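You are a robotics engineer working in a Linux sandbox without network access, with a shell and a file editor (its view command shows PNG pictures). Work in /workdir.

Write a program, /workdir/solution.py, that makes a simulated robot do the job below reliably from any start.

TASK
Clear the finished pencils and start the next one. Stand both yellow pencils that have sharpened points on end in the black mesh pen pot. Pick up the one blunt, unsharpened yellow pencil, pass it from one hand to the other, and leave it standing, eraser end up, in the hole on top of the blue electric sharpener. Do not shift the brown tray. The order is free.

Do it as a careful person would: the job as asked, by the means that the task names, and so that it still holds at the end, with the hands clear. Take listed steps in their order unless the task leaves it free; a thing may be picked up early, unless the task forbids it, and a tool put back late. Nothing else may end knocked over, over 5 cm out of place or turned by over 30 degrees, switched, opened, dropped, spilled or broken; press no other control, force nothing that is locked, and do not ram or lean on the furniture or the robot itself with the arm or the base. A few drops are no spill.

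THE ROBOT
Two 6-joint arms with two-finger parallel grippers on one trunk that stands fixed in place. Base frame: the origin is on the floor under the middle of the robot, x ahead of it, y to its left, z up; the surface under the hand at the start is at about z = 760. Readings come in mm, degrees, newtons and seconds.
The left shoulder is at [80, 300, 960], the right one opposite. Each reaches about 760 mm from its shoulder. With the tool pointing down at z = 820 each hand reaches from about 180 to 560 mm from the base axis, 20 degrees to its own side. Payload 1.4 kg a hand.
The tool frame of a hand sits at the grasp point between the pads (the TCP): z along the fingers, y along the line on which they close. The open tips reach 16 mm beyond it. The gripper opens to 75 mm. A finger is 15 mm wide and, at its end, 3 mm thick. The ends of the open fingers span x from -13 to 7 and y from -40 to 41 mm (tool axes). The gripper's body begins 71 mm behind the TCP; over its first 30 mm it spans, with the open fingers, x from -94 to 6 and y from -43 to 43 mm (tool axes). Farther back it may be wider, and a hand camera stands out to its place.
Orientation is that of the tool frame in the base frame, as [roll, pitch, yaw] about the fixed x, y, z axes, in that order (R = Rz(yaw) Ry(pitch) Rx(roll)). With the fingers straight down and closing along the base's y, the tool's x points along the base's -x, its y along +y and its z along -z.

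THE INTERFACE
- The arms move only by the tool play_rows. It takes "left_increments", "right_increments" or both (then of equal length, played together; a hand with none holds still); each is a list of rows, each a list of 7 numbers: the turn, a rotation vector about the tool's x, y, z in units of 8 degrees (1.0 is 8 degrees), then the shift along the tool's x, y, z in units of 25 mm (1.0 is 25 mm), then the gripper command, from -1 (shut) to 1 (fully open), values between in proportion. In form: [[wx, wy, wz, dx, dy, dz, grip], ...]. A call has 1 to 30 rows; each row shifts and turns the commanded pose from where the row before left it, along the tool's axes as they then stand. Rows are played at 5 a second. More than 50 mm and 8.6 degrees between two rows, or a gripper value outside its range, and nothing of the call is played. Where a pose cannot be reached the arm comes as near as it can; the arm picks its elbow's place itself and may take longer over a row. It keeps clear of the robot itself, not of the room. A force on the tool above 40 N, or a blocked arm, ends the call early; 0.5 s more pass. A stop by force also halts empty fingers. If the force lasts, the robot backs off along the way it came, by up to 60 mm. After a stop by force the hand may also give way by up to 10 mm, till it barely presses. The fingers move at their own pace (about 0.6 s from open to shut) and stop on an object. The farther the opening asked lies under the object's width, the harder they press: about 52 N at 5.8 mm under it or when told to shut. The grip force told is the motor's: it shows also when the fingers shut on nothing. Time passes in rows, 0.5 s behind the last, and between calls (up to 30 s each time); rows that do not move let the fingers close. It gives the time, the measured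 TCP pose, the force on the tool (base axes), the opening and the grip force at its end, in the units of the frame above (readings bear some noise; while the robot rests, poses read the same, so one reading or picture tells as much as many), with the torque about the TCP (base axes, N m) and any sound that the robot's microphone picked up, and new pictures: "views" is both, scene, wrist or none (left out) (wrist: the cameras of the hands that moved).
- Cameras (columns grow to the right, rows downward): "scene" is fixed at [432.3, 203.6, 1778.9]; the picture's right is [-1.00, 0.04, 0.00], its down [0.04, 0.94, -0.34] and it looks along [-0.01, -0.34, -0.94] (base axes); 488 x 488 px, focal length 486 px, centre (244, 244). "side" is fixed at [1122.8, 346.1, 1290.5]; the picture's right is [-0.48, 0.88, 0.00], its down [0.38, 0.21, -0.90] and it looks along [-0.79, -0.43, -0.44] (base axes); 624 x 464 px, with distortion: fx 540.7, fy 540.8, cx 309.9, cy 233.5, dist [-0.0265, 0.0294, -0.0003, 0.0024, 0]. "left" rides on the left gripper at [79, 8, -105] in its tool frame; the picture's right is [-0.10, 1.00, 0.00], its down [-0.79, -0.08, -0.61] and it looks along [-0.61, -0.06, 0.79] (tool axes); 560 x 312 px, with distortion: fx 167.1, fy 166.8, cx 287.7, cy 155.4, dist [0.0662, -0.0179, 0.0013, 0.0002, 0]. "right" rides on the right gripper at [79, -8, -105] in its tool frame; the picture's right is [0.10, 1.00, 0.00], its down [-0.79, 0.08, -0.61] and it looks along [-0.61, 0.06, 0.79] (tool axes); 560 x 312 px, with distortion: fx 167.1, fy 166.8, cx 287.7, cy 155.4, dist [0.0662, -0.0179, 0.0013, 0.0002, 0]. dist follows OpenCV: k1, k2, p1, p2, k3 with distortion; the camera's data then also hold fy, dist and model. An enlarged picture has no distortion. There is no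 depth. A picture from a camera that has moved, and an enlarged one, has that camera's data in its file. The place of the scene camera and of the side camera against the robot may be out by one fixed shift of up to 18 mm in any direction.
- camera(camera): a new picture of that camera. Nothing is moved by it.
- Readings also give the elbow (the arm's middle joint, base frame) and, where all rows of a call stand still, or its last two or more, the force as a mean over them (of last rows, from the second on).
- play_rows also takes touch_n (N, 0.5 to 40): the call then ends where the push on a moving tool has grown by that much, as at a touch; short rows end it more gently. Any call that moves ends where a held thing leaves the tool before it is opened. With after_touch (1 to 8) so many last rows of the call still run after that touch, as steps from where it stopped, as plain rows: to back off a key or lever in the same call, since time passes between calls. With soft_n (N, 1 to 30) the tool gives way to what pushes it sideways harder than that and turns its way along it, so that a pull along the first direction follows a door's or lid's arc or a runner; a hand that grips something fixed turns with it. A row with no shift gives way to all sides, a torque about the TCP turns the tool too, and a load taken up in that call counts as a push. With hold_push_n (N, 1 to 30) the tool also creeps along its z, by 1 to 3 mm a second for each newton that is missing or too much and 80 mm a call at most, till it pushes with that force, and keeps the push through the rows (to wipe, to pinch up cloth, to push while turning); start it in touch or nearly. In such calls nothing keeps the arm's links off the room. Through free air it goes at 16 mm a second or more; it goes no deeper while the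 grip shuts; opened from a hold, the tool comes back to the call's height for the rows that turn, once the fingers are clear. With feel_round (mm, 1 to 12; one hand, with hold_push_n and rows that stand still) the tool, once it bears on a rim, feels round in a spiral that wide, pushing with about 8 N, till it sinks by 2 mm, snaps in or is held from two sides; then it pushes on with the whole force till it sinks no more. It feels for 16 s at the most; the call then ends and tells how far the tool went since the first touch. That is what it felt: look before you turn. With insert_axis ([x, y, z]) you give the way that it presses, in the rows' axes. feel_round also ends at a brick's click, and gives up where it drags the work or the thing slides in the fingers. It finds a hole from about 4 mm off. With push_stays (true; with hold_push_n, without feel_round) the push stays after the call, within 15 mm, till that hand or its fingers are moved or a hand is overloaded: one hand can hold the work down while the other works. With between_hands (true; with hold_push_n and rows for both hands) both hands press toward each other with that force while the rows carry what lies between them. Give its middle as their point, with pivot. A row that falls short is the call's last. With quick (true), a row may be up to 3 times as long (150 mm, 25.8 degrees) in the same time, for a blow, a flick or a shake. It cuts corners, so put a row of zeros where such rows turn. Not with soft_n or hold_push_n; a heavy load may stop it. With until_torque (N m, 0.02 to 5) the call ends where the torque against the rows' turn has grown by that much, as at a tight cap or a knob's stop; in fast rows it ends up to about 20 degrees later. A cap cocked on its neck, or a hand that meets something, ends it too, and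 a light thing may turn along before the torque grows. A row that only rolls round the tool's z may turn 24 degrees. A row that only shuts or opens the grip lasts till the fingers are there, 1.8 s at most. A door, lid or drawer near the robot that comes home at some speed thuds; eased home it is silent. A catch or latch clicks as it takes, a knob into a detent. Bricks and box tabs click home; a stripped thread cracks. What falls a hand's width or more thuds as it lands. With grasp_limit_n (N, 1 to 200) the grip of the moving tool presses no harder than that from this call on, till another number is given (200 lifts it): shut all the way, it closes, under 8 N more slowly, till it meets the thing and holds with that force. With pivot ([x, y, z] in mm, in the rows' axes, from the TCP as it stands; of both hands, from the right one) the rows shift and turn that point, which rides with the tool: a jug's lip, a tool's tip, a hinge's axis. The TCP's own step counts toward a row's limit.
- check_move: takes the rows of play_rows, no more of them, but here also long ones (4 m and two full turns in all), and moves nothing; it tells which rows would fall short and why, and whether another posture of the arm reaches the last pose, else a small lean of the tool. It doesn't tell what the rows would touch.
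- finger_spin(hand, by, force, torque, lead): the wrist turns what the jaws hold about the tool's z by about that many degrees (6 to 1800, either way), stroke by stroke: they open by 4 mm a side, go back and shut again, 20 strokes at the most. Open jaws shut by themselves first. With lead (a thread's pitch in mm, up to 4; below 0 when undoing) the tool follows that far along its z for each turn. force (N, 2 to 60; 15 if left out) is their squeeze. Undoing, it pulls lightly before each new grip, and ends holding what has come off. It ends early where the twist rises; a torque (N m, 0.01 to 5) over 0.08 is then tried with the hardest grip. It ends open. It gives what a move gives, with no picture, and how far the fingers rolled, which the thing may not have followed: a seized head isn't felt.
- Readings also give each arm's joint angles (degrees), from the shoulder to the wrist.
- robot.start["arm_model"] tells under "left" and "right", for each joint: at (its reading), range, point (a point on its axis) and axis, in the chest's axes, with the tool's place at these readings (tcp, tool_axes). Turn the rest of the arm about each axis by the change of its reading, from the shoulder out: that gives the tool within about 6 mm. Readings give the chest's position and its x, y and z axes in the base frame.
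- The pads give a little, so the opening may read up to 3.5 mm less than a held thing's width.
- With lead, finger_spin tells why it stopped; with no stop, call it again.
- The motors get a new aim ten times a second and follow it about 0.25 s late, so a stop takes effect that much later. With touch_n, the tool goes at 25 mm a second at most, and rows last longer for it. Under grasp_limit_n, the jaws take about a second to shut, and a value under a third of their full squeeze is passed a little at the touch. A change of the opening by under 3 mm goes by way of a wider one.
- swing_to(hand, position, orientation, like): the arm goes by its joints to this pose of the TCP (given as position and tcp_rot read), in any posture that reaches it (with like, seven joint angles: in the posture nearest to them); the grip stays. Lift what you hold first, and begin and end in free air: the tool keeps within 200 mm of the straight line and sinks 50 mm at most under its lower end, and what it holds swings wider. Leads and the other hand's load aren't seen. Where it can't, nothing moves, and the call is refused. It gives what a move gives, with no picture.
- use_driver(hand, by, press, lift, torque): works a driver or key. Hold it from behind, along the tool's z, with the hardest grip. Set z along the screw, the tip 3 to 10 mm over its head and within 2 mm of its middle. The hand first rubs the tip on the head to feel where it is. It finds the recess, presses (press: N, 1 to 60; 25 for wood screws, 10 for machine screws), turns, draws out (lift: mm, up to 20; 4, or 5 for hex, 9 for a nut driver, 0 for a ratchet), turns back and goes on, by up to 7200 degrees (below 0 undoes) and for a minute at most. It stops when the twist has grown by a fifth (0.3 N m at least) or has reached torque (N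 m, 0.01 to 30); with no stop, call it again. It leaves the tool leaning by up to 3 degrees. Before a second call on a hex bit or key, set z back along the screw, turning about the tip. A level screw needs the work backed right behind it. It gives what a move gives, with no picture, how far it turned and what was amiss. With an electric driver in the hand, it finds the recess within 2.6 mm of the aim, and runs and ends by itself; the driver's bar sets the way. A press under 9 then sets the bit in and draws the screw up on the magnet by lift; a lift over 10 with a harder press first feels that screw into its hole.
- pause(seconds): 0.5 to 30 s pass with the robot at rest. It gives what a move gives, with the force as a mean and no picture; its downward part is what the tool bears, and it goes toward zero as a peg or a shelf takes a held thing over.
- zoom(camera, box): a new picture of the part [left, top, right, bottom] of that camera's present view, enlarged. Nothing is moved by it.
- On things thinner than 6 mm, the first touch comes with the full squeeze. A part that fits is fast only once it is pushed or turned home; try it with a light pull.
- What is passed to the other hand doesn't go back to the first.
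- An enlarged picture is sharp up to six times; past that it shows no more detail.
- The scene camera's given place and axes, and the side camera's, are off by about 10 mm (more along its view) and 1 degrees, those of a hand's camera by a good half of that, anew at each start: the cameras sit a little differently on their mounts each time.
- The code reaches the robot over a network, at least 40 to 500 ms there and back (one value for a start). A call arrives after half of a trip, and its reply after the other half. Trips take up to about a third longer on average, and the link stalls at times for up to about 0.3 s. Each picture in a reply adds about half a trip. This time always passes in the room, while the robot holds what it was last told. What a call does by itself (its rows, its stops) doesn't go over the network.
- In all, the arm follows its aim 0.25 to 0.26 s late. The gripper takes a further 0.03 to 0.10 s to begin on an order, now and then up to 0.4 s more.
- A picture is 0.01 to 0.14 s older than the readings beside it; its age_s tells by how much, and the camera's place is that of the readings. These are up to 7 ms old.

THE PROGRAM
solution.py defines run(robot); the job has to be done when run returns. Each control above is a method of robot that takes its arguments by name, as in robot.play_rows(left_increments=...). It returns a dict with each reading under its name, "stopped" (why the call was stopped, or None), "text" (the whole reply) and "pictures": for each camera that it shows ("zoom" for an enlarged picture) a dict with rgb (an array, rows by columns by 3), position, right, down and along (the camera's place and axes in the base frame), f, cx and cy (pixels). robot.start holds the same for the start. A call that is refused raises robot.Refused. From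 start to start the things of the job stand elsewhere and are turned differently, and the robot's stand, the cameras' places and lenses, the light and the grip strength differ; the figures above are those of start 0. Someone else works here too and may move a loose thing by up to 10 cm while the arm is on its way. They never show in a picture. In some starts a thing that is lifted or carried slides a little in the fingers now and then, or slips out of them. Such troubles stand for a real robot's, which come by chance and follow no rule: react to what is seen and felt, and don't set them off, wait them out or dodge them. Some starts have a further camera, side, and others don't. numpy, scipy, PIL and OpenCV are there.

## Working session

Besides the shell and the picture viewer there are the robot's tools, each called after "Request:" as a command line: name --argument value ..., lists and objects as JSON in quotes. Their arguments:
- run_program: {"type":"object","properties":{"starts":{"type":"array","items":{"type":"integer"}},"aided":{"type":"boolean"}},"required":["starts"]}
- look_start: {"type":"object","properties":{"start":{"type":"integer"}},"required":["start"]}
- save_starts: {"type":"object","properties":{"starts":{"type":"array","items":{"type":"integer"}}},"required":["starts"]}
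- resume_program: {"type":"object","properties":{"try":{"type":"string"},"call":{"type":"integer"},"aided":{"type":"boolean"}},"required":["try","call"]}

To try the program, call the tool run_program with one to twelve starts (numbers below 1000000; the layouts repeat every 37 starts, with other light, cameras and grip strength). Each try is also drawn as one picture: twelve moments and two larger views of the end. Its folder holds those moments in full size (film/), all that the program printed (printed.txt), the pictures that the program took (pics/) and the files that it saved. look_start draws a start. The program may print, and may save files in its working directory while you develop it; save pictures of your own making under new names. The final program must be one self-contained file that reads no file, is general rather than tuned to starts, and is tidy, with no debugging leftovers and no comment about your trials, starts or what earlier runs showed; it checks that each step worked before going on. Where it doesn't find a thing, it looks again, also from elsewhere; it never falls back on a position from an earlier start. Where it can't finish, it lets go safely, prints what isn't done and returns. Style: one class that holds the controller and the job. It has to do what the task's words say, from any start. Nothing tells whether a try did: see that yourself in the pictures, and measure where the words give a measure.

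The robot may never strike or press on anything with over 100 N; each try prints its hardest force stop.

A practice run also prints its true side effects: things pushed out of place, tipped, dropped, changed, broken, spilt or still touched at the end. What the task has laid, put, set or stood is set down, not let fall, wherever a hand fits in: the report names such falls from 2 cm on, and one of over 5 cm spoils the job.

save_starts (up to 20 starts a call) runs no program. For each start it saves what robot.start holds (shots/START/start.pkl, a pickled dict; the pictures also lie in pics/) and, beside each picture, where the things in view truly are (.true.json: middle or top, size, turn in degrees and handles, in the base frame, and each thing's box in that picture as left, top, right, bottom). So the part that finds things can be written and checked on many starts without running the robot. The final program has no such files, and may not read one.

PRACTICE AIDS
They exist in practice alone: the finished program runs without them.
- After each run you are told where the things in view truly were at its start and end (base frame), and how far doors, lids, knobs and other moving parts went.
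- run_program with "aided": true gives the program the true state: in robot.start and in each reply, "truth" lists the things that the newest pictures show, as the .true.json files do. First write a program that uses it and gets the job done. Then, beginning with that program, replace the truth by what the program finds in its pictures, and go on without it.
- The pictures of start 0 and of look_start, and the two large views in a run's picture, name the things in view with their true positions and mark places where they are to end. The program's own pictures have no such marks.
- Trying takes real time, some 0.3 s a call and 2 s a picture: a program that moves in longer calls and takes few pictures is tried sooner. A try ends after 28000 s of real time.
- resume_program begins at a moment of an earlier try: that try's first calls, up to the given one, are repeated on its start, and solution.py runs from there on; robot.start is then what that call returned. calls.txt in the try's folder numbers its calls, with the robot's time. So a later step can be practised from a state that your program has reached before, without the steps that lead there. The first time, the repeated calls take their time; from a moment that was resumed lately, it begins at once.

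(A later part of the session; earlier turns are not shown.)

```bash
cd /workdir; cat src/01_geometry.py
```

```text
"""Stand the sharpened pencils in the pen pot and the blunt one in the sharpener.

The robot first calibrates its arms and cameras from a tour of hand pictures,
so that all that follows works in one true frame (mm, degrees). Then it looks
at the desk, moves one pencil, and looks again, until nothing is left to do.
Poses are 4 x 4 matrices; a pencil is the pair of its ends, eraser first.
"""
from itertools import product
from types import SimpleNamespace

import cv2
import numpy as np
from scipy import ndimage
from scipy.optimize import least_squares
from scipy.sparse.csgraph import dijkstra
from scipy.spatial import cKDTree
from scipy.spatial.transform import Rotation

# The robot. Joints: azimuth, shoulder, elbow, wrist pitch, wrist yaw, roll.
SIDE = {"left": 1, "right": -1}
OTHER = {"left": "right", "right": "left"}
UPPER_ARM, FOREARM, WRIST_LINK, SHOULDER_OUT = 264.0, 252.24, 74.0, 20.0
WRIST_IN_TOOL = np.array([-44.0, 0.0, -166.3])
JOINT_LOW = np.array([-100.0, -80.0, 10.0, -68.0, -80.0, -111.0])
JOINT_HIGH = np.array([100.0, 110.0, 152.0, 96.0, 80.0, 111.0])
FRICTION = np.array([0.19, 0.55, 0.5, 0.32, 0.26, 0.34])
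FULL_OPENING, OPENING = 75.0, 22.0
TRUNK_FRONT = 160.0
FINGER_TIP = 16.0

# An arm's errors, six of each kind, with their usual values and spreads.
OFFSET, MOUNT, BASE, SAG, PLAY = (slice(6 * k, 6 * k + 6) for k in range(5))
USUAL_ERRORS = np.array([[0, 0.55, -0.3, 0.9, 0, 0.5], [0, 0, 0, 0, 0, 0], [0.3, -1.2, 0, 5, -1, -2],
                         [0, 0.045, 0.13, 0.22, 0.33, 0], [0.12, 0, 0, 0.07, 0.15, 0]]).ravel()
ERROR_SPREAD = np.array([[0.45, 0.45, 0.9, 2.2, 2.2, 2.2], [0.35, 0.35, 0.35, 4.5, 4.5, 4.5], [0.3, 0.35, 1e-3, 5.5, 3.5, 3.5],
                         [1e-3, 0.015, 0.08, 0.12, 0.2, 1e-3], [0.03, 1e-3, 1e-3, 0.05, 0.06, 1e-3]]).ravel()

# The desk and the things on it; heights are over the desk.
WORK_AREA = ((200.0, 960.0), (-560.0, 560.0))
CELL = 2.0
DESK = 760.0
PENCIL_LENGTH, PENCIL_RADIUS, BARE_END = 190.0, 3.7, 20.0
POT_RADIUS, POT_HEIGHT, POT_FLOOR = 41.6, 94.0, 4.0
SHARPENER_RADIUS, SHARPENER_HEIGHT, HOLE_DEPTH = 60.0, 160.0, 48.0
PANEL = (29.6, 23.6, 11.2)
CLUTTER_HEIGHT, TRAY_HEIGHT, PUNCH_HEIGHT = 26.0, 58.0, 102.0

X, Y, Z = np.eye(3)


# ---------------------------------------------------------------- geometry

def norm(v):
    return np.linalg.norm(v, axis=-1)


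def unit(v):
    return v / np.maximum(norm(v), 1e-12)[..., None]


def turn(axis, degrees):
    v = np.asarray(axis, float) * np.asarray(degrees, float)[..., None]
    return Rotation.from_rotvec(v.reshape(-1, 3), degrees=True).as_matrix().reshape(*v.shape, 3)


def turn_vector(R):
    return Rotation.from_matrix(R).as_rotvec(degrees=True)


def pose(R, p):
    T = np.zeros(np.broadcast_shapes(np.shape(R)[:-2], np.shape(p)[:-1]) + (4, 4))
    T[..., :3, :3], T[..., :3, 3], T[..., 3, 3] = R, p, 1
    return T


def spin(axis, degrees):
    return pose(turn(axis, degrees), np.zeros(3))


def small_pose(v):
    return pose(turn(v[:3], 1.0), v[3:6])


def frame(x, y, origin):
    """The pose with this x axis, and its y axis as near to `y` as can be."""
    x = unit(x)
    z = unit(np.cross(x, y))
    return pose(np.stack(np.broadcast_arrays(x, np.cross(z, x), z), -1), origin)


def inverse(T):
    return np.linalg.inv(T)


def apply(T, points):
    points = np.asarray(points, float)
    if points.ndim == 1:
        return T[..., :3, :3] @ points + T[..., :3, 3]
    return points @ np.swapaxes(T[..., :3, :3], -1, -2) + T[..., None, :3, 3]


def shifted(T, shift):
    return pose(T[..., :3, :3], T[..., :3, 3] + shift)


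def heading(degrees):
    a = np.radians(degrees)
    return np.stack([np.cos(a), np.sin(a), np.zeros_like(a)], -1)


def azimuth(v):
    return np.degrees(np.arctan2(v[..., 1], v[..., 0]))


def angle_between(a, b):
    return np.degrees(np.arccos(np.clip((unit(a) * unit(b)).sum(-1), -1, 1)))


def combinations(*values):
    """One array for each list of values; together they run through all combinations."""
    return [a.ravel().astype(float) for a in np.meshgrid(*values, indexing="ij")]


def direction(ends):
    return unit(ends[..., 1, :] - ends[..., 0, :])


def points_along(ends, count):
    return np.linspace(ends[..., 0, :], ends[..., 1, :], count, axis=-2)


def distance_to_segment(points, ends):
    along = np.clip((points - ends[0]) @ direction(ends), 0, norm(ends[1] - ends[0]))
    return norm(points - ends[0] - along[..., None] * direction(ends))


def straight_path(A, B, step):
    """Poses from A (left out) to B, at most `step` mm and 5 degrees apart."""
    w, d = turn_vector(A[:3, :3].T @ B[:3, :3]), B[:3, 3] - A[:3, 3]
    share = np.linspace(0, 1, int(max(norm(d) / step, norm(w) / 5)) + 2)[1:]
    return pose(A[:3, :3] @ turn(w, share), A[:3, 3] + d * share[:, None])


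# -------------------------------------------------------------- kinematics

def make_arm(hand, errors):
    """An arm's model: its errors, its base's true pose, and its usual joint errors."""
    base = pose(np.eye(3), [60.0, 300.0 * SIDE[hand], 960.0]) @ small_pose(errors[BASE])
    return SimpleNamespace(hand=hand, errors=errors, base=base, offsets=errors[OFFSET] + errors[SAG] * [0, 8, 5, 0.8, 0, 0])


NOMINAL = {hand: make_arm(hand, np.zeros(30)) for hand in SIDE}


def mirrored(hand, q):
    """Joint angles of the right arm, carried over to this one."""
    return np.array(q, float) * (1 if hand == "right" else np.array([-1, 1, 1, 1, -1, -1]))


def arm_chain(arm, q):
    """The tool's pose, and a point and the axis of every joint."""
    R = arm.base[:3, :3] @ turn(Z, q[..., 0])
    up, across = R[..., 2], R[..., 1]
    points = [arm.base[:3, 3] + out * R[..., 0] for out in (0, SHOULDER_OUT)]
    for joint, length in ((1, UPPER_ARM), (2, FOREARM), (3, WRIST_LINK)):
        R = R @ turn(Y, q[..., joint])
        points.append(points[-1] + length * R[..., 2])
    yaw_axis = R[..., 0]
    R = R @ turn(X, q[..., 4]) @ turn(Z, q[..., 5])
    axes = [up, across, across, across, yaw_axis, R[..., 2]]
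    return pose(R, points[-1] - R @ WRIST_IN_TOOL), np.stack(points + points[-1:], -2), np.stack(axes, -2)


def forward(arm, q):
    return arm_chain(arm, q)[0]


def joints_for(arm, T):
    """Elbow-up joint angles for a tool pose; a straight elbow where it is too far."""
    T = inverse(arm.base) @ T
    wrist = apply(T, WRIST_IN_TOOL)
    M = turn(Z, -azimuth(wrist)) @ T[..., :3, :3]
    pitch = np.arctan2(M[..., 0, 2], M[..., 2, 2])
    pitch = pitch + 2 * np.pi * (pitch < -0.5)
    out = norm(wrist[..., :2]) - SHOULDER_OUT - WRIST_LINK * np.sin(pitch)
    up = wrist[..., 2] - WRIST_LINK * np.cos(pitch)
    bend = np.arccos(np.clip((out**2 + up**2 - UPPER_ARM**2 - FOREARM**2) / (2 * UPPER_ARM * FOREARM), -1, 1))
    lean = np.arctan2(out, up) - np.arctan2(FOREARM * np.sin(bend), UPPER_ARM + FOREARM * np.cos(bend))
    yaw, roll = np.arcsin(np.clip(-M[..., 1, 2], -1, 1)), np.arctan2(M[..., 1, 0], M[..., 1, 1])
    return np.degrees(np.stack([np.radians(azimuth(wrist)), lean, bend, pitch - lean - bend, yaw, roll], -1))


def joint_room(arm, T):
    """Degrees left to the nearest joint limit at a pose, where a straight elbow counts half; below zero out of reach."""
    q = joints_for(arm, T) - arm.offsets
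    return np.minimum((q - JOINT_LOW) * [1, 1, 0.5, 1, 1, 1], JOINT_HIGH - q).min(-1)


def joint_loads(arm, q, slack):
    """Rough holding torques (N m), which bend the joints, and the side of its play that each joint rests on."""
    _, points, axes = arm_chain(arm, q)
    centres = np.array([(points[1] + points[2]) / 2, (points[2] + points[3]) / 2, points[4], points[4] + 60 * axes[5]])
    weights = np.array([1.2, 0.9, 0.4, 1.1]) * 9.81e-3
    torques = np.zeros(6)
    for j in range(1, 5):
        lever = weights[j - 1:] @ (centres[j - 1:] - points[j])
        torques[j] = lever[0] * axes[j, 1] - lever[1] * axes[j, 0]
    return torques, np.r_[slack, np.tanh(torques[1:] / 0.1)]


def joint_errors(arm, q, slack):
    """True joint angles less the read ones."""
    torques, sides = joint_loads(arm, q, slack)
    return arm.errors[OFFSET] + arm.errors[SAG] * torques + arm.errors[PLAY] * sides


def joint_path(arm, start, goal):
    """Joint angles from start (left out) to goal, in steps that fit a row."""
    n = int(np.abs(goal - start).max() / 5) + 1
    while True:
        path = np.linspace(start, goal, n + 1)
        poses = forward(arm, path)
        steps = inverse(poses[:-1]) @ poses[1:]
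        excess = max(norm(steps[:, :3, 3]).max() / 34, norm(turn_vector(steps[:, :3, :3])).max() / 5.5)
        if excess <= 1:
            return path[1:]
        n = int(n * excess) + 1


# ------------------------------------------------------- the robot's shape

def box_points(low, high, step):
    """A grid of points on the surface of a box."""
    points = np.stack(combinations(*(np.linspace(a, b, int((b - a) / step) + 2) for a, b in zip(low, high))), -1)
    return points[((points == low) | (points == high)).any(1)]


def ring_points(centre, radius, count):
    """Points of a level circle."""
    return np.asarray(centre)[..., None, :] + radius * heading(np.arange(count) * 360 / count)


FINGER = np.array([(x, y, z) for z, back, thickness in ((16, -13, 3), (8, -20, 4), (0, -27, 6), (-10, -35, 8), (-28, -50, 15),
                                                        (-40, -67, 22), (-53, -98, 33), (-66, -98, 33))
                   for x in np.linspace(back, 7, int((7 - back) / 12) + 2) for y in (0, thickness)])
PALM = box_points((-94, -43, -100), (6, 43, -66), 20)
MOTOR = ring_points([(-44, 0, z) for z in range(-195, -100, 20)], 31, 8).reshape(-1, 3)
CAMERA_BODY = np.vstack([box_points((74, -20, -134), (102, 20, -104), 15), box_points((-15, -10, -127), (74, 10, -115), 20)])
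LINK_RADIUS = 40.0


def finger_points(opening):
    finger = FINGER + opening / 2 * Y
    return [finger, finger * [1, -1, 1]]


def hand_points(opening):
    return np.vstack([*finger_points(opening), PALM, MOTOR, CAMERA_BODY])


def link_segments(arm, q):
    """The middle lines of upper arm, forearm, wrist link and the wrist's motor."""
    _, points, axes = arm_chain(arm, q)
    motor_end = points[..., 4:5, :] - 70 * axes[..., 4:5, :]
    line = np.concatenate([points[..., 1:5, :], motor_end], -2)
    return np.stack([line[..., :-1, :], line[..., 1:, :]], -2)
```

```bash
cd /workdir; cat src/02_pictures.py src/03_calibration.py
```

```text
# ---------------------------------------------------------------- pictures

def make_view(camera, picture):
    """A picture with its lens and the camera's pose as the robot gives it."""
    axes = Rotation.from_matrix(np.column_stack([picture["right"], picture["down"], picture["along"]]))
    given = pose(axes.as_matrix(), picture["position"])
    K = np.array([[picture["f"], 0, picture["cx"] - 0.5], [0, picture.get("fy", picture["f"]), picture["cy"] - 0.5], [0, 0, 1]])
    rgb = np.ascontiguousarray(picture["rgb"][..., :3])
    return SimpleNamespace(camera=camera, rgb=rgb, K=K, dist=np.array(picture.get("dist", np.zeros(5)), float), given=given, T=given,
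                           grey=rgb.mean(2, dtype=np.float32), yellow=rgb @ np.float32([-0.5, 1.5, -1.3]))


def pixels(view, points):
    """Where points of the room lie in a picture; far outside it if they are behind the camera."""
    local = apply(inverse(view.T), points)
    flat = np.clip(local[..., :2] / np.maximum(local[..., 2:], 1e-3), -50, 50)
    r2 = np.minimum((flat**2).sum(-1, keepdims=True), 4.0)
    k1, k2, p1, p2, _ = view.dist
    flat = flat * (1 + k1 * r2 + k2 * r2**2 + 2 * (flat @ [p2, p1])[..., None]) + r2 * [p2, p1]
    return flat * view.K[[0, 1], [0, 1]] + view.K[:2, 2]


def camera_rays(view, uv):
    uv = np.asarray(uv, float)
    flat = cv2.undistortPointsIter(uv.reshape(-1, 1, 2), view.K, view.dist, None, None, (cv2.TERM_CRITERIA_COUNT, 20, 0))
    return np.c_[flat[:, 0], np.ones(len(flat))].reshape(*uv.shape[:-1], 3)


def eye(view):
    return view.T[:3, 3]


def rays(view, uv):
    return unit(camera_rays(view, uv)) @ view.T[:3, :3].T


def at_height(view, points, height):
    """Points slid along their lines of sight to another height."""
    sight = points - eye(view)
    return eye(view) + sight * ((height - eye(view)[2]) / np.minimum(sight[..., 2], -1e-3))[..., None]


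def sample(image, uv, outside=None):
    """An image's values at fractional pixels; beyond its border `outside`, or else the border's own."""
    flat = np.asarray(uv, np.float32).reshape(-1, 2)
    table = np.resize(flat, (len(flat) // 1024 + 1, 1024, 2))
    border = cv2.BORDER_REPLICATE if outside is None else cv2.BORDER_CONSTANT
    values = cv2.remap(image, table, None, cv2.INTER_LINEAR, borderMode=border, borderValue=outside or 0)
    return values.reshape(-1, *image.shape[2:])[:len(flat)].reshape(*np.shape(uv)[:-1], *image.shape[2:])


def visible(view, points):
    """Whether points lie in the part of a picture that the robot leaves clear."""
    return sample(view.clear, pixels(view, points), 0) > 250


def clear_part(view, postures):
    """255 where a picture shows no arm; a posture is an arm with its joint angles and opening."""
    mask = np.full(view.grey.shape, 255, np.uint8)
    corners = box_points([-0.8 * LINK_RADIUS] * 3, [0.8 * LINK_RADIUS] * 3, 100)
    for arm, q, opening in postures:
        parts = [apply(forward(arm, q), part) for part in (*finger_points(opening), PALM, MOTOR, CAMERA_BODY)]
        parts += [(ends[:, None] + corners).reshape(-1, 3) for ends in link_segments(arm, q)]
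        for part in parts[:3] if arm.hand == view.camera else parts:
            depth = apply(inverse(view.T), part)[:, 2]
            if depth.max() > 20:
                outline = cv2.convexHull(pixels(view, part[depth > 20]).astype(np.int32))
                cv2.fillPoly(mask, [outline], 0)
                cv2.polylines(mask, [outline], True, 0, int(7 * view.K[0, 0] / np.median(depth[depth > 20])) + 1)
    return mask


def desk_grid(height):
    """Points of a level plane over the work area, laid out as a picture seen from above."""
    x, y = np.meshgrid(*(np.arange(low, high, CELL) for low, high in WORK_AREA), indexing="ij")
    return np.dstack([x, y, np.full(x.shape, DESK + height)])


def grid_cells(points):
    """The cells of the desk grid under points, as indices."""
    return tuple(np.clip(np.rint((points[..., k] - low) / CELL), 0, (high - low) / CELL - 1).astype(int)
                 for k, (low, high) in enumerate(WORK_AREA))


def meeting_points(origins, directions, owner, count):
    """For each group of rays, the point nearest to them all."""
    across = np.eye(3) - directions[:, :, None] * directions[:, None, :]
    A, b = np.tile(1e-9 * np.eye(3), (count, 1, 1)), np.zeros((count, 3, 1))
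    np.add.at(A, owner, across)
    np.add.at(b, owner, across @ origins[:, :, None])
    return np.linalg.solve(A, b)[:, :, 0]


# ------------------------------------------------------------- calibration

HAND_VIEW_SPREAD = np.r_[[0.09] * 3, [0.7] * 3]
FIXED_VIEW_SPREAD = np.r_[[1.0] * 3, [18.0] * 3]


def hand_camera_pose(arm, view):
    """The true pose of a hand's camera, from the joint angles read with its picture."""
    mount = inverse(forward(NOMINAL[arm.hand], view.q)) @ view.given
    return forward(arm, view.q + joint_errors(arm, view.q, view.slack)) @ mount @ small_pose(arm.errors[MOUNT])


def camera_jacobian(arm, view, T):
    """How a hand's camera turns and shifts with each of its arm's errors."""
    def about(points, axes):
        return np.hstack([axes, np.radians(np.cross(axes, T[:3, 3] - points))]).T

    joints = about(*arm_chain(arm, view.q)[1:])
    torques, sides = joint_loads(arm, view.q, view.slack)
    return np.hstack([joints, np.kron(np.eye(2), T[:3, :3]), about(arm.base[:3, 3], np.eye(3)), np.eye(6)[:, 3:],
                      joints * torques, joints * sides])


def find_features(view):
    """Rays (camera frame, z = 1) and descriptors of features, in the picture and in its map of the desk."""
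    grey = (255 * (view.grey / 255) ** 0.7).astype(np.uint8)
    mask = cv2.erode(view.clear, np.ones((9, 9)), borderValue=0)
    desk = desk_grid(20)
    on_desk = pixels(view, desk).astype(np.float32)
    desk_mask = sample(mask, on_desk, 0) * (unit(desk - eye(view))[..., 2] < -0.45)
    found, codes = [np.zeros((0, 2))], [np.zeros((0, 128), np.float32)]
    for image, allowed, back in ((grey, mask, None), (sample(grey, on_desk), desk_mask, on_desk)):
        keys, code = cv2.SIFT_create(900, contrastThreshold=0.012).detectAndCompute(image, allowed)
        if keys:
            uv = np.array([k.pt for k in keys]) - 0.25
            found.append(camera_rays(view, uv if back is None else sample(back, uv))[:, :2])
            codes.append(np.sqrt(code / code.sum(1, keepdims=True)))
    return np.vstack(found), np.vstack(codes)


def link_features(features, poses, tolerance):
    """Tracks of (view, feature) that look alike and whose rays meet within `tolerance` (rad)."""
    sights = [unit(np.c_[f, np.ones(len(f))]) @ T[:3, :3].T for (f, _), T in zip(features, poses)]
    links = []
    for i in range(len(features)):
        for j in range(i):
            if min(len(sights[i]), len(sights[j])) < 8:
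                continue
            distance = np.sqrt(np.maximum(2 - 2 * features[i][1] @ features[j][1].T, 0))
            a, b = np.arange(len(distance)), distance.argmin(1)
            nearest = np.partition(distance, 1, axis=1)
            plane = unit(np.cross(poses[i][:3, 3] - poses[j][:3, 3] + 1e-6, sights[i]))
            good = ((nearest[:, 0] < (0.75 if tolerance > 0.03 else 0.85) * nearest[:, 1]) & (distance.argmin(0)[b] == a)
                    & (np.abs((plane * sights[j][b]).sum(1)) < tolerance))
            a, b = a[good], b[good]
            if tolerance > 0.03:
                if len(a) < 12:
                    continue
                agree = cv2.findEssentialMat(features[i][0][a], features[j][0][b], np.eye(3), cv2.RANSAC, 0.99, 0.005)[1]
                if agree is None or agree.sum() < 10:
                    continue
                a, b = a[agree[:, 0] > 0], b[agree[:, 0] > 0]
            links += [(distance[m, n], (i, m), (j, n)) for m, n in zip(a, b)]
    track_of = {}
    for _, a, b in sorted(links):
        first, second = track_of.setdefault(a, dict([a])), track_of.setdefault(b, dict([b]))
        if not first.keys() & second.keys():
            first.update(second)
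            track_of.update({item: first for item in second.items()})
    return [t for t in {id(t): t for t in track_of.values()}.values() if len(t) >= 3]


def reduced_system(poses, points, seen_by, owner, seen, scale):
    """Normal equations of the reprojection error in the poses alone, and the step of the points."""
    R, offset = poses[seen_by, :3, :3], points[owner] - poses[seen_by, :3, 3]
    local = np.einsum("nji,nj->ni", R, offset)
    depth = np.maximum(local[:, 2:], 30)
    miss = local[:, :2] / depth - seen
    weight = (local[:, 2] > 30) / (scale**2 + (miss**2).sum(1))
    by_point = np.dstack([np.tile(np.eye(2), (len(R), 1, 1)), -local[:, :2] / depth]) / depth[:, :, None] @ R.transpose(0, 2, 1)
    by_pose = np.dstack([np.radians(np.cross(by_point, offset[:, None, :])), -by_point])
    pose_t, point_t = (weight[:, None, None] * J.transpose(0, 2, 1) for J in (by_pose, by_point))
    n, m = len(poses), len(points)
    U, V, W = np.zeros((n, n, 6, 6)), np.tile(1e-4 * np.eye(3), (m, 1, 1)), np.zeros((m, n, 6, 3))
    pose_slope, point_slope = np.zeros((n, 6, 1)), np.zeros((m, 3, 1))
    np.add.at(U, (seen_by, seen_by), pose_t @ by_pose)
    np.add.at(V, owner, point_t @ by_point)
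    np.add.at(pose_slope, seen_by, pose_t @ miss[:, :, None])
    np.add.at(point_slope, owner, point_t @ miss[:, :, None])
    W[owner, seen_by] = pose_t @ by_point
    W, V = W.reshape(m, 6 * n, 3), np.linalg.inv(V)
    WV = W @ V
    S = U.transpose(0, 2, 1, 3).reshape(6 * n, 6 * n) - np.tensordot(WV, W, ([0, 2], [0, 2]))
    slope = pose_slope.ravel() - (WV @ point_slope).sum(0)[:, 0]
    return S, slope, lambda step: -(V @ point_slope)[:, :, 0] - step @ WV, np.hypot(*miss.T)


def calibrate(views):
    """Bundle adjustment of both arms' errors and of the views' poses.

    Returns the arms, each view's pose, and how many of its features agree with the result.
    """
    features = [find_features(view) for view in views]
    n, k = len(views), len(USUAL_ERRORS)
    guess = np.r_[USUAL_ERRORS, USUAL_ERRORS, np.zeros(6 * n)]
    spread = np.concatenate([ERROR_SPREAD] * 2 + [HAND_VIEW_SPREAD if v.camera in SIDE else FIXED_VIEW_SPREAD for v in views])
    part = {"left": slice(0, k), "right": slice(k, 2 * k)}
    state = guess.copy()

    def model():
        arms = {hand: make_arm(hand, state[part[hand]]) for hand in SIDE}
        poses, J = [], np.hstack([np.zeros((6 * n, 2 * k)), np.eye(6 * n)])
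        for i, (view, rest) in enumerate(zip(views, state[2 * k:].reshape(n, 6))):
            T = view.given
            if view.camera in SIDE:
                T = hand_camera_pose(arms[view.camera], view)
                J[6 * i:6 * i + 6, part[view.camera]] = camera_jacobian(arms[view.camera], view, T)
            poses.append(pose(turn(rest[:3], 1.0) @ T[:3, :3], T[:3, 3] + rest[3:]))
        return arms, np.array(poses), J

    agreeing = np.zeros(n)
    for tolerance, scales in ((0.15, (0.03, 0.01, 0.004)), (0.012, (0.004, 0.003))):
        tracks = link_features(features, model()[1], tolerance)
        if not tracks:
            break
        owner, seen_by = np.array([(t, i) for t, track in enumerate(tracks) for i in track]).T
        seen = np.array([features[i][0][f] for track in tracks for i, f in track.items()])
        for scale in scales:
            poses = model()[1]
            sights = np.einsum("nij,nj->ni", poses[seen_by, :3, :3], unit(np.c_[seen, np.ones(len(seen))]))
            points = meeting_points(poses[seen_by, :3, 3], sights, owner, len(tracks))
            for _ in range(6):
                _, poses, J = model()
                S, slope, point_step, miss = reduced_system(poses, points, seen_by, owner, seen, scale)
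                step = -np.linalg.solve(J.T @ S @ J + np.diag(spread**-2), J.T @ slope + (state - guess) / spread**2)
                state = state + step
                points += point_step(J @ step)
        agreeing = np.bincount(seen_by, miss < 0.006, n)
    return *model()[:2], agreeing
```

```bash
cd /workdir; cat src/04_finding.py
```

```text
# --------------------------------------------------------- finding pencils
# A pencil shows as its paint: a yellow stripe that stops short of the eraser and of a sharpened point.

def stripe_scores(views, segments):
    """For each segment, the share of its visible length that looks like a pencil's paint."""
    points = points_along(segments, 16)
    hits, weights = np.zeros(len(segments)), np.full(len(segments), 4.0)
    for view in views:
        across = 8 * unit(np.cross(direction(segments)[:, None], points - eye(view)))
        middle, left, right = (sample(view.yellow, pixels(view, points + k * across)) for k in (0, -1, 1))
        seen = visible(view, points)
        hits += (np.clip((middle - np.maximum(left, right)) / 30, 0, 1) * seen).sum(1)
        weights += seen.sum(1)
    return hits / weights


def yellow_stripes(view):
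    """Stripes as long as a pencil's paint, the clearest first, as segments at half the tray's height."""
    grid = desk_grid(TRAY_HEIGHT / 2)
    image = np.where(visible(view, grid), sample(view.yellow, pixels(view, grid)), -100).astype(np.float32)
    middle, half = grid.mean((0, 1)), norm(np.ptp(grid, axis=(0, 1))) / 2
    u, v = np.meshgrid(*[np.arange(-half, half, CELL)] * 2, indexing="ij")
    found = []
    for angle in range(0, 180, 3):
        points = middle + u[..., None] * heading(angle) + v[..., None] * heading(angle + 90)
        turned = cv2.blur(sample(image, (points - grid[0, 0])[..., 1::-1] / CELL, -100), (1, 3))
        ridge = turned - np.maximum(np.roll(turned, 4, 1), np.roll(turned, -4, 1))
        score = cv2.blur(np.clip(ridge / 30, 0, 1) * np.clip(turned / 30, 0, 1), (1, int(150 / CELL)))
        peaks = (score > 0.45) & (score == cv2.dilate(score, np.ones((31, 7))))
        found += [(s, p + np.outer([-75, 75], heading(angle))) for s, p in zip(score[peaks], points[peaks])]
    stripes = []
    for _, ends in sorted(found, key=lambda item: -item[0]):
        if all((distance_to_segment(points_along(ends, 10), other) < 12).mean() < 0.4 for other in stripes):
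            stripes.append(ends)
    return stripes


def trace_paint(view, ends, reach):
    """Follows the paint within `reach` of a segment.

    Returns a point at each end of the stretch seen, at the segment's distance,
    and for each whether the paint really stops there; or None.
    """
    middle, along = ends.mean(0), direction(ends)
    s, t = np.arange(-135.0, 136.0), np.arange(-reach - 12, reach + 12.1, 0.5)
    across = unit(np.cross(along, middle - eye(view)))
    grid = middle + s[:, None, None] * along + t[:, None] * across
    yellow = cv2.blur(sample(view.yellow, pixels(view, grid)), (7, 1))
    ridge = np.clip(yellow - np.maximum(np.roll(yellow, 15, 1), np.roll(yellow, -15, 1)), 0, None) * visible(view, grid)
    first, last = combinations(*[np.arange(-reach, reach + 0.1)] * 2)
    lines = (first + last)[:, None] / 2 + (last - first)[:, None] * s / 150
    columns = np.clip(np.rint(2 * (lines - t[0])), 8, len(t) - 9).astype(int)
    rows = np.arange(len(s))
    column = columns[(np.minimum(ridge[rows, columns], 60) @ np.clip((110 - np.abs(s)) / 35, 0, 1)).argmax()]
    window = column[:, None] + np.arange(-8, 9)
    strength = ridge[rows[:, None], window].max(1)
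    runs, _ = ndimage.label(ndimage.binary_closing(strength > max(12, 0.3 * np.sort(strength)[-30]), np.ones(9)))
    sizes = np.bincount(runs)
    stretch = np.isin(runs, 1 + np.flatnonzero(sizes[1:] >= 18)) & (strength > 12)
    if stretch.sum() < 30:
        return None
    weights = np.clip(ridge[rows[:, None], window] - 0.3 * strength[:, None], 1e-6, None)
    centres = (weights * t[window]).sum(1) / weights.sum(1)
    trust = stretch * 1.0
    for _ in range(4):
        line = np.polyval(np.polyfit(s, centres, 1, w=trust), s)
        trust = stretch / (1 + ((centres - line) / 0.7) ** 2)
    spine = middle + s[:, None] * along + line[:, None] * across
    level = np.mean([sample(view.yellow, pixels(view, spine + k * across)) for k in (-1.5, 0, 1.5)], 0)
    seen = visible(view, spine)
    tips, stops = [], []
    for way, end in ((-1, rows[stretch][0]), (1, rows[stretch][-1])):
        near = np.clip(end + way * np.arange(-34, 13), 0, len(s) - 1)
        paint, beyond = np.percentile(level[near[:20]], 60), np.median(level[near[-8:]])
        edge = max(np.flatnonzero(level[near] > (paint + max(beyond, 0.15 * paint)) / 2), default=0)
        tips.append(spine[near[edge]] + 0.5 * way * along)
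        stops.append(bool(seen[near[max(edge - 5, 0):edge + 6]].all() and paint - beyond > 15 and 10 < edge < 42))
    return np.array(tips), stops


def fit_paint(views, ends, spread, reach=10.0):
    """The paint's ends that best suit the views, held to the guess `ends` by `spread` (mm along x, y, z).

    Also returns how many views traced it, and which ends were seen.
    """
    guess = ends
    for reach in (reach, 4.0):
        traces = [(view, *trace) for view in views if (trace := trace_paint(view, ends, reach))]

        def misses(state):
            trial = state.reshape(2, 3)
            along, found = direction(trial), []
            for view, tips, stops in traces:
                plane = unit(np.cross(along, trial[0] - eye(view)))
                sights = unit(tips - eye(view))
                blur = np.hypot(0.7, 0.5 * norm(tips - eye(view)) / view.K[0, 0])
                found += [(tips - eye(view)) @ plane / blur, ((trial - eye(view)) * np.cross(plane, sights)).sum(1) * stops / (2 * blur)]
            return np.concatenate([np.arcsinh(np.concatenate(found + [[]])), ((trial - guess) / spread).ravel()])

        ends = least_squares(misses, ends.ravel()).x.reshape(2, 3)
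    return ends, len(traces), np.any([[False, False]] + [stops for _, _, stops in traces], 0)


def lying_pencil(view, stripe, others):
    """The paint's ends of a stripe in one view, at the heights that other views show; or None."""
    trace = trace_paint(view, stripe, 6.0)
    if trace is None:
        return None
    first, last = combinations(*[np.arange(0, 76, 4)] * 2)
    segments = at_height(view, trace[0], DESK + np.c_[first, last])
    scores = stripe_scores(others, segments) - 0.001 * np.abs(first - last)
    if scores.max() < 0.25:
        return None
    return fit_paint([view, *others], segments[scores.argmax()], 30.0, 6.0)[0]


# ---------------------------------------------- finding pot and sharpener
# The pot's rim and the sharpener's top panel are dark, level, rounded rectangles in brighter surroundings:
# centre (3), heading, half lengths of the straight sides (2) and corner radius.

def outline(shape, count=72):
    """Points all round a rounded rectangle, and their outward normals."""
    spokes = heading(np.arange(count) * 360 / count) * 0.7 * (norm(shape[4:6]) + 2 * shape[6])
    core = np.clip(spokes, -np.r_[shape[4:6], 0], np.r_[shape[4:6], 0])
    normals, R = unit(spokes - core), turn(Z, shape[3])
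    return shape[:3] + (core + shape[6] * normals) @ R.T, normals @ R.T


def brightening(view, inner, outer):
    """How much brighter a picture is at the outer points than at the inner ones, from -1 to 1."""
    a, b = (sample(view.grey, pixels(view, p)) for p in (inner, outer))
    return (b - a) / (a + b + 20) * visible(view, inner) * visible(view, outer)


def fit_outline(views, shape, spread, reach=6.0):
    """The shape that best follows dark-to-bright edges, and the share of its visible outline that does."""
    guess, share = shape, 0.0
    for reach in (reach, 3.0, 2.0):
        points, normals = outline(shape)
        offsets = np.arange(-reach, reach + 0.01, 0.2)
        probes = points[:, None] + offsets[:, None] * normals[:, None]
        edges, seen = [], 10
        for view in views:
            step = normals[:, None] * max(0.7, norm(shape[:3] - eye(view)) / view.K[0, 0])
            rise = sample(view.grey, pixels(view, probes + step)) - sample(view.grey, pixels(view, probes - step))
            best = rise.argmax(1)
            edge, clear = probes[np.arange(len(best)), best], visible(view, probes).all(1)
            good = clear & (best > 0) & (best < len(offsets) - 1) & (brightening(view, edge - step[:, 0], edge + step[:, 0]) > 0.12)
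            edges.append((view, edge[good], good))
            seen += clear.sum()

        def misses(state):
            points, normals = outline(state)
            found = []
            for view, edge, good in edges:
                plane = unit(np.cross(np.cross(Z, normals[good]), edge - eye(view)))
                found.append(((points[good] - edge) * plane).sum(1) / np.hypot(0.5, norm(state[:3] - eye(view)) / view.K[0, 0]))
            return np.concatenate([np.arcsinh(np.concatenate(found)), (state - guess) / spread])

        fit = least_squares(misses, shape)
        shape, share = fit.x, (np.abs(fit.fun[:-7]) < 1.2).sum() / seen
    return shape, share


def pot_guess(view):
    """The rim over the dark disc that best shows the pot's silhouette."""
    feet = desk_grid(0)[::2, ::2].reshape(-1, 3)
    feet = feet[sample(view.grey, pixels(view, feet), 255) < 0.6 * np.percentile(view.grey, 85)]
    if not len(feet):
        return None
    rim = feet + POT_HEIGHT * Z
    edges = [brightening(view, ring_points(c, POT_RADIUS - 4, 24), ring_points(c, POT_RADIUS + 4, 24)) for c in (feet, rim)]
    filled = brightening(view, ring_points(feet, POT_RADIUS / 2, 24), ring_points(feet, POT_RADIUS + 4, 24))
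    score = np.minimum(np.max(edges, 0), 0.3).mean(1) + 0.5 * np.minimum(filled, 0.3).mean(1)
    return np.r_[rim[score.argmax()], 0, 0, 0, POT_RADIUS]


def desk_colour(view):
    """The colour of the bare desk."""
    middle = desk_grid(0)[90:240:4, 220:380:4].reshape(-1, 3)
    colours = sample(view.rgb, pixels(view, middle)).astype(float)
    return np.median(colours[colours.sum(1) >= np.median(colours.sum(1))], 0)


def sharpener_guess(view):
    """The top panel, as the dark, bluish patch that has the clearest bright frame."""
    grid = desk_grid(SHARPENER_HEIGHT)
    r, g, b = np.moveaxis(sample(view.rgb, pixels(view, grid)) / desk_colour(view), 2, 0)
    blue = cv2.blur(np.clip(b - np.maximum(r, g), 0, 0.12) * (g < 0.7) * visible(view, grid), (int(56 / CELL),) * 2)
    peaks = (blue == cv2.dilate(blue, np.ones((31, 31)))) & (blue > 0)
    dx, dy = combinations(*[np.arange(-18, 19, 3)] * 2)
    centres = (grid[peaks][np.argsort(-blue[peaks])[:5], None] + np.c_[dx, dy, 0 * dx]).reshape(-1, 1, 3)
    if not len(centres):
        return None
    scores = []
    for angle in range(0, 180, 6):
        points, normals = outline(np.r_[0, 0, 0, angle, PANEL], 36)
        scores.append(np.minimum(brightening(view, centres + points - 2.5 * normals, centres + points + 2.5 * normals), 0.3).mean(1))
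    angle, centre = np.unravel_index(np.argmax(scores), np.shape(scores))
    return np.r_[centres[centre, 0], 6 * angle, PANEL]


# --------------------------------------------------------------- obstacles
# An obstacle is a map of the distance to its outline on the desk grid, and the height of its top.

def region(mask, height):
    outside, within = (cv2.distanceTransform(m.astype(np.uint8), cv2.DIST_L2, 5) for m in (~mask, mask))
    return np.minimum(outside, 500) * CELL - within * CELL - np.where(mask, -CELL, CELL) / 2, DESK + height


def disc(centre, radius, top):
    return norm(desk_grid(0)[..., :2] - centre[:2]) - radius, top


def large_parts(mask, size):
    """The connected parts of a mask whose extent reaches `size` (mm)."""
    _, labels, stats, _ = cv2.connectedComponentsWithStats(mask.astype(np.uint8))
    return mask & (stats[:, 2:4].max(1) * CELL >= size)[labels]


def fixed_obstacles(view, pencils):
    """Whatever is neither bare desk nor a pencil, the tray's walls, and the dark thing in the tray."""
    def colours(height):
        grid = desk_grid(height)
        r, g, b = np.moveaxis(sample(view.rgb, pixels(view, grid)) / desk_colour(view), 2, 0) + 0.04
        covered = np.any([distance_to_segment(grid, at_height(view, ends, DESK + height)) < 9 for ends in pencils] + [r < 0], 0)
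        return r, g, b, covered

    def brown_hull(height):
        r, g, b, covered = colours(height)
        brown = ((b < 0.62 * r) & (g > 0.48 * r) & (g < 0.9 * r) & ~covered).astype(np.uint8)
        brown = cv2.morphologyEx(cv2.morphologyEx(brown, cv2.MORPH_CLOSE, np.ones((3, 3))), cv2.MORPH_OPEN, np.ones((5, 5)))
        _, labels = cv2.connectedComponents(cv2.dilate(brown, np.ones((13, 13))))
        hull = np.zeros_like(brown)
        if brown.any():
            largest = brown & (labels == np.bincount(labels[brown > 0]).argmax())
            cv2.fillPoly(hull, [np.rint(cv2.boxPoints(cv2.minAreaRect(cv2.findNonZero(largest)))).astype(np.int32)], 1)
        return hull > 0

    r, g, b, covered = colours(0.7 * CLUTTER_HEIGHT)
    thin = g < 0.7 * cv2.morphologyEx(g, cv2.MORPH_CLOSE, np.ones((5, 5)))
    clutter = large_parts(((g < 0.5) | (g < 0.7 * r) | thin) & ~covered, 30) | ~visible(view, desk_grid(0))
    tray = brown_hull(TRAY_HEIGHT) & brown_hull(CLUTTER_HEIGHT)
    inner = ndimage.binary_erosion(tray, iterations=3)
    r, g, b, covered = colours(TRAY_HEIGHT)
    dark = ndimage.binary_opening(inner & (b > 0.7 * r) & (g < 0.5), iterations=5)
    return [region(clutter | tray, CLUTTER_HEIGHT), region(tray & ~inner, TRAY_HEIGHT), region(dark, PUNCH_HEIGHT)]
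```

```bash
cd /workdir; cat src/05_planning.py
```

```text
# ---------------------------------------------------------------- clearance

def make_room(obstacles, clouds):
    """What a hand has to keep clear of: obstacles on the desk, and clouds of points (pencils, the other arm)."""
    return SimpleNamespace(maps=np.dstack([m for m, _ in obstacles]).astype(np.float32), tops=np.array([top for _, top in obstacles]),
                           cloud=cKDTree(np.vstack([np.zeros((1, 3)), *clouds])))


def arm_cloud(arm, q, opening):
    links = points_along(link_segments(arm, q), 10).reshape(-1, 1, 3) + LINK_RADIUS * np.vstack([np.eye(3), -np.eye(3)])
    return np.vstack([apply(forward(arm, q), hand_points(opening)), links.reshape(-1, 3)])


def clearance(room, points):
    """How far points are from all in the room but the desk itself."""
    gaps = np.maximum(room.maps[grid_cells(points)], points[..., 2:] - room.tops).min(-1)
    return np.minimum(np.minimum(gaps, points[..., 0] - TRUNK_FRONT), room.cloud.query(points, distance_upper_bound=75)[0] - 6)


def arm_clearance(arm, room, T, opening):
    """The least clearance of hand and links at each pose; only the fingers may touch the desk."""
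    points = apply(T, hand_points(opening))
    over_desk = points[..., 2 * len(FINGER):, 2].min(-1) - DESK - 4
    links = points_along(link_segments(arm, joints_for(arm, T))[..., 1:, :, :], 4)
    links = np.maximum(links, [TRUNK_FRONT + 100, -np.inf, 0])
    return np.min([clearance(room, points).min(-1), over_desk, clearance(room, links).min((-1, -2)) - LINK_RADIUS], 0)


def find_route(arm, room, start, goal, stops, opening, load):
    """Joint angles from start to goal, by way of some of the stops, that keep the arm and its load (tool frame) clear."""
    def gap(q):
        T = forward(arm, q)
        points = apply(T, np.vstack([FINGER, load]))
        return np.min([arm_clearance(arm, room, T, opening), np.minimum(clearance(room, points), points[..., 2] - DESK).min(-1)], 0)

    nodes = np.array([start, goal, *stops])
    needed = np.minimum(gap(nodes) - 4, 22)
    needed[2:] = 22
    cost = np.abs(nodes[:, None] - nodes).max(-1) + 15
    checked = set()
    for _ in range(400):
        before = dijkstra(cost, indices=1, return_predecessors=True)[1]
        if before[0] < 0:
            break
        route = [0]
        while route[-1] != 1:
            route.append(before[route[-1]])
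        for a, b in zip(route, route[1:]):
            if (a, b) not in checked and gap(joint_path(arm, nodes[a], nodes[b])).min() < min(needed[a], needed[b]):
                cost[a, b] = cost[b, a] = 0
                break
            checked.add((a, b))
        else:
            return np.vstack([joint_path(arm, nodes[a], nodes[b]) for a, b in zip(route, route[1:])])
    return None


# ---------------------------------------------------------------- planning
# A pencil's frame has its origin at the leading end (the blunt one, or that which goes into the pot) and its x toward
# that end. A grip is this frame in the tool's, with z away from the hand.

SHAFT = np.outer([-PENCIL_LENGTH, 0], X)
REVERSED = pose(turn(Z, 180), SHAFT[0])
GRIP_AT, GRIP_TILT, GRIP_FLIP = combinations(np.arange(35, 156, 10), np.arange(-40, 41, 8), (0, 180))


def fingers_reach(down):
    """How far the finger tips go beyond the TCP in a direction of the tool's frame."""
    return (down @ FINGER[FINGER[:, 2] == FINGER_TIP].T).max(-1)


def make_grip(at, tilt, flip, depth):
    """Held `at` from the leading end and `depth` from the finger tips; that end lies on the camera's side unless flipped."""
    R, pad = turn(Y, -np.asarray(tilt)) @ turn(Z, flip), np.array([-3.0, 0, 8])
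    centre = pad + R[..., 2] * (fingers_reach(R[..., 2]) - depth - R[..., 2] @ pad)[..., None]
    return pose(R, centre + np.asarray(at)[..., None] * R[..., 0])


def lying_frame(ends):
    return frame(direction(ends), np.cross(direction(ends), Z), ends[..., 1, :])


def hover(arm, T, height=60.0):
    """The pose over a grasp, drawn toward the shoulder as far as the fingers' plane allows."""
    along = unit(np.cross(T[..., :3, 1], Z))
    inward = (unit(arm.base[:3, 3] - T[..., :3, 3]) * along).sum(-1, keepdims=True)
    return shifted(T, height * (Z + 0.45 * inward * along))


def reach_merit(arm, *stages):
    """Rates rows of poses by their distance from the joint limits; minus infinity out of reach."""
    room = np.min([joint_room(arm, T) for T in stages], 0)
    return np.where(room > 2, np.minimum(room, 10) + 0.02 * room, -np.inf)


def gap_merit(gap):
    return np.where(gap > 1, 0.6 * (np.minimum(gap, 15) - 15), -np.inf)


def best_clear(merit, gaps, most=1500):
    """The index and merit of the best choice once `gaps(indices)`, its clearance, is counted in; the index may be None."""
    order = np.argsort(-merit)[:min(most, np.isfinite(merit).sum())]
    best = None, -np.inf
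    for first in range(0, len(order), 50):
        chunk = order[first:first + 50]
        if merit[chunk[0]] < best[1] + 1:
            break
        total = merit[chunk] + gap_merit(gaps(chunk))
        if total.max() > best[1]:
            best = chunk[total.argmax()], total.max()
    return best


def best_poses(arm, room, stages, bonus, most=1500):
    """The best of the rows of poses to pass through (or None), and its merit."""
    index, merit = best_clear(reach_merit(arm, *stages) + bonus,
                              lambda k: np.min([arm_clearance(arm, room, T[k], OPENING) for T in stages], 0), most)
    return None if index is None else [T[index] for T in stages], merit


def pot_frames(rim, standing):
    """Frames of a pencil on the pot's floor, and a bonus for room inside and for leaning away from the robot."""
    lean, way, aside = combinations((3, 12, 21), np.arange(0, 360, 30), (-15, 0, 15) if standing else (0,))
    up = unit(Z + np.tan(np.radians(lean))[:, None] * heading(way))
    depth = POT_HEIGHT - POT_FLOOR
    feet = rim - depth / 2 * (Z + up / up[:, 2:]) + aside[:, None] * heading(way + 90) + 3 * Z
    bonus = 0.08 * np.minimum(lean, 12) * np.cos(np.radians(way)) - 0.2 * np.clip(norm((feet - rim)[:, :2]) - 12, 0, None)
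    for ends in standing:
        gap = distance_to_segment(points_along(np.stack([feet, feet + PENCIL_LENGTH * up], 1), 30), ends).min(1)
        bonus += 0.4 * (np.minimum(gap, 16) - 16)
    frames = frame(-up, Y, feet)[:, None] @ spin(X, np.arange(0, 360, 12))
    return frames.reshape(-1, 4, 4), np.repeat(bonus, frames.shape[1])


def plan_potting(arm, room, grip, frames, bonus, most=1500):
    """Poses over the pot, at its floor, and drawn back from the pencil."""
    down = frames @ inverse(grip)
    over = shifted(down, -(POT_HEIGHT + 20) * frames[:, :3, 0])
    return best_poses(arm, room, [over, down, shifted(down, 30 * Z - 45 * down[:, :3, 2])], bonus, most)


def plan_seating(arm, room, grip, hole, most=1500):
    """Poses over the sharpener's hole, at its floor, and drawn back from the pencil."""
    down = frame(-Z, Y, hole - HOLE_DEPTH * Z) @ spin(X, np.arange(0, 360, 5)) @ inverse(grip)
    yaw = np.abs(joints_for(arm, down)[:, 4])
    return best_poses(arm, room, [shifted(down, (HOLE_DEPTH + 30) * Z), down, shifted(down, -55 * down[:, :3, 2])], -0.05 * yaw, most)


def possible_picks(arm, room, ends, reversible):
    """Every way to grasp a lying pencil, as (merit, index of the grip, grip, ends with the leading one last)."""
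    on_desk = ends[:, 2].max() < DESK + 14
    grips = make_grip(GRIP_AT, GRIP_TILT, GRIP_FLIP, PENCIL_RADIUS if on_desk else 10.0)
    picks = []
    for way in (ends, ends[::-1])[:1 + reversible]:
        T = lying_frame(way) @ inverse(grips)
        merit = reach_merit(arm, T, hover(arm, T)) - tilt_cost(on_desk)
        for k in np.flatnonzero(np.isfinite(merit)):
            merit[k] += gap_merit(arm_clearance(arm, room, np.array([shifted(T[k], (0 if on_desk else 4) * Z), hover(arm, T[k], 30)]), OPENING).min())
        picks += [(merit[k], k, grips[k], way) for k in np.flatnonzero(np.isfinite(merit))]
    return picks


def tilt_cost(on_desk):
    """Tilted finger tips get less hold of a pencil that lies on the desk."""
    return (0.012 if on_desk else 0.002) * GRIP_TILT**2


def laying_spots(arms, room, uses, reversible):
    """Frames of a pencil on free desk, each with the merit of the best useful grasp there; `uses` rates each arm's grips."""
    x, y, way = combinations(np.arange(330, 640, 25), np.arange(-160, 260, 25), np.arange(0, 360, 20))
    ends = np.c_[x, y, 0 * x + DESK + PENCIL_RADIUS][:, None] + heading(way)[:, None] * [[-PENCIL_LENGTH / 2], [PENCIL_LENGTH / 2]]
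    gap = clearance(room, points_along(ends, 20)).min(1)
    ends, gap = ends[gap > 6], gap[gap > 6]
    frames, grips = lying_frame(ends), make_grip(GRIP_AT, GRIP_TILT, GRIP_FLIP, PENCIL_RADIUS)
    merit = np.full(len(frames), -np.inf)
    for hand, use in uses.items():
        use = use - tilt_cost(True)
        for k, way in product(np.argsort(-use)[:min(40, np.isfinite(use).sum())], (np.eye(4), REVERSED)[:1 + reversible]):
            T = frames @ way @ inverse(grips[k])
            better = np.flatnonzero(reach_merit(arms[hand], T) + use[k] > merit + 1)
            if len(better):
                T = T[better]
                found = reach_merit(arms[hand], T, hover(arms[hand], T)) + use[k] + gap_merit(arm_clearance(arms[hand], room, T, OPENING) - 4)
                merit[better] = np.maximum(merit[better], found)
    return frames, np.maximum(merit, -40 - 0.05 * norm(ends.mean(1) - [430, 0, DESK])) + 0.2 * np.minimum(gap, 26)


def plan_laying(arm, room, grip, frames, merit):
    """Poses over a spot and with the finger tips on the desk."""
    down = frames @ inverse(grip)
    down[:, 2, 3] = DESK + max(fingers_reach(grip[:3, 2]), grip[:3, 3] @ grip[:3, 2] + PENCIL_RADIUS)
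    return best_poses(arm, room, [hover(arm, down), down], merit)


def hands_gap(grip, roll, second_grip):
    """The clearance between a hand that holds a pencil and one that comes to take it, rolled about the pencil."""
    taker = grip @ spin(X, roll) @ inverse(second_grip)
    points = np.vstack([apply(shifted(taker, -back * taker[:3, 2]), hand_points(opening)) for back, opening in ((0, 7), (0, OPENING + 10), (25, OPENING + 10))])
    return cKDTree(hand_points(7)).query(points)[0].min() - 5


def plan_meeting(giver, taker, room, grip, second_grip):
    """The giver's pose for a handover, and the roll about the pencil from which the taker comes; or None."""
    x, y, z, way, rise, turned = combinations((400, 470, 540), (-40, 30), (900, 950, 1000), np.arange(0, 360, 30), (-50, -25, 0, 25, 50), np.arange(0, 360, 20))
    along = heading(way) * np.cos(np.radians(rise))[:, None] + np.outer(np.sin(np.radians(rise)), Z)
    frames = frame(along, heading(way + 90), np.c_[x, y, z] + PENCIL_LENGTH / 2 * along) @ spin(X, turned)
    bonus = reach_merit(giver, frames @ inverse(grip)) - 0.02 * (z - 900) - 0.02 * np.abs(x - 470)
    frames, bonus = frames[np.isfinite(bonus)], bonus[np.isfinite(bonus)]
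    offers, best = frames @ inverse(grip), (-np.inf, None)
    for roll in (120, 180, 240):
        takes = frames @ spin(X, roll) @ inverse(second_grip)
        waits = shifted(takes, -60 * takes[:, :3, 2])

        def gaps(k):
            return np.min([arm_clearance(giver, room, offers[k], OPENING), arm_clearance(taker, room, takes[k], OPENING), arm_clearance(taker, room, waits[k], OPENING),
                           clearance(room, apply(frames[k], points_along(SHAFT, 12))).min(1)], 0) - 15

        k, merit = best_clear(bonus + reach_merit(taker, takes, waits) + gap_merit(hands_gap(grip, roll, second_grip) - 4), gaps)
        if merit > best[0]:
            best = merit, (offers[k], roll)
    return best[1]
```

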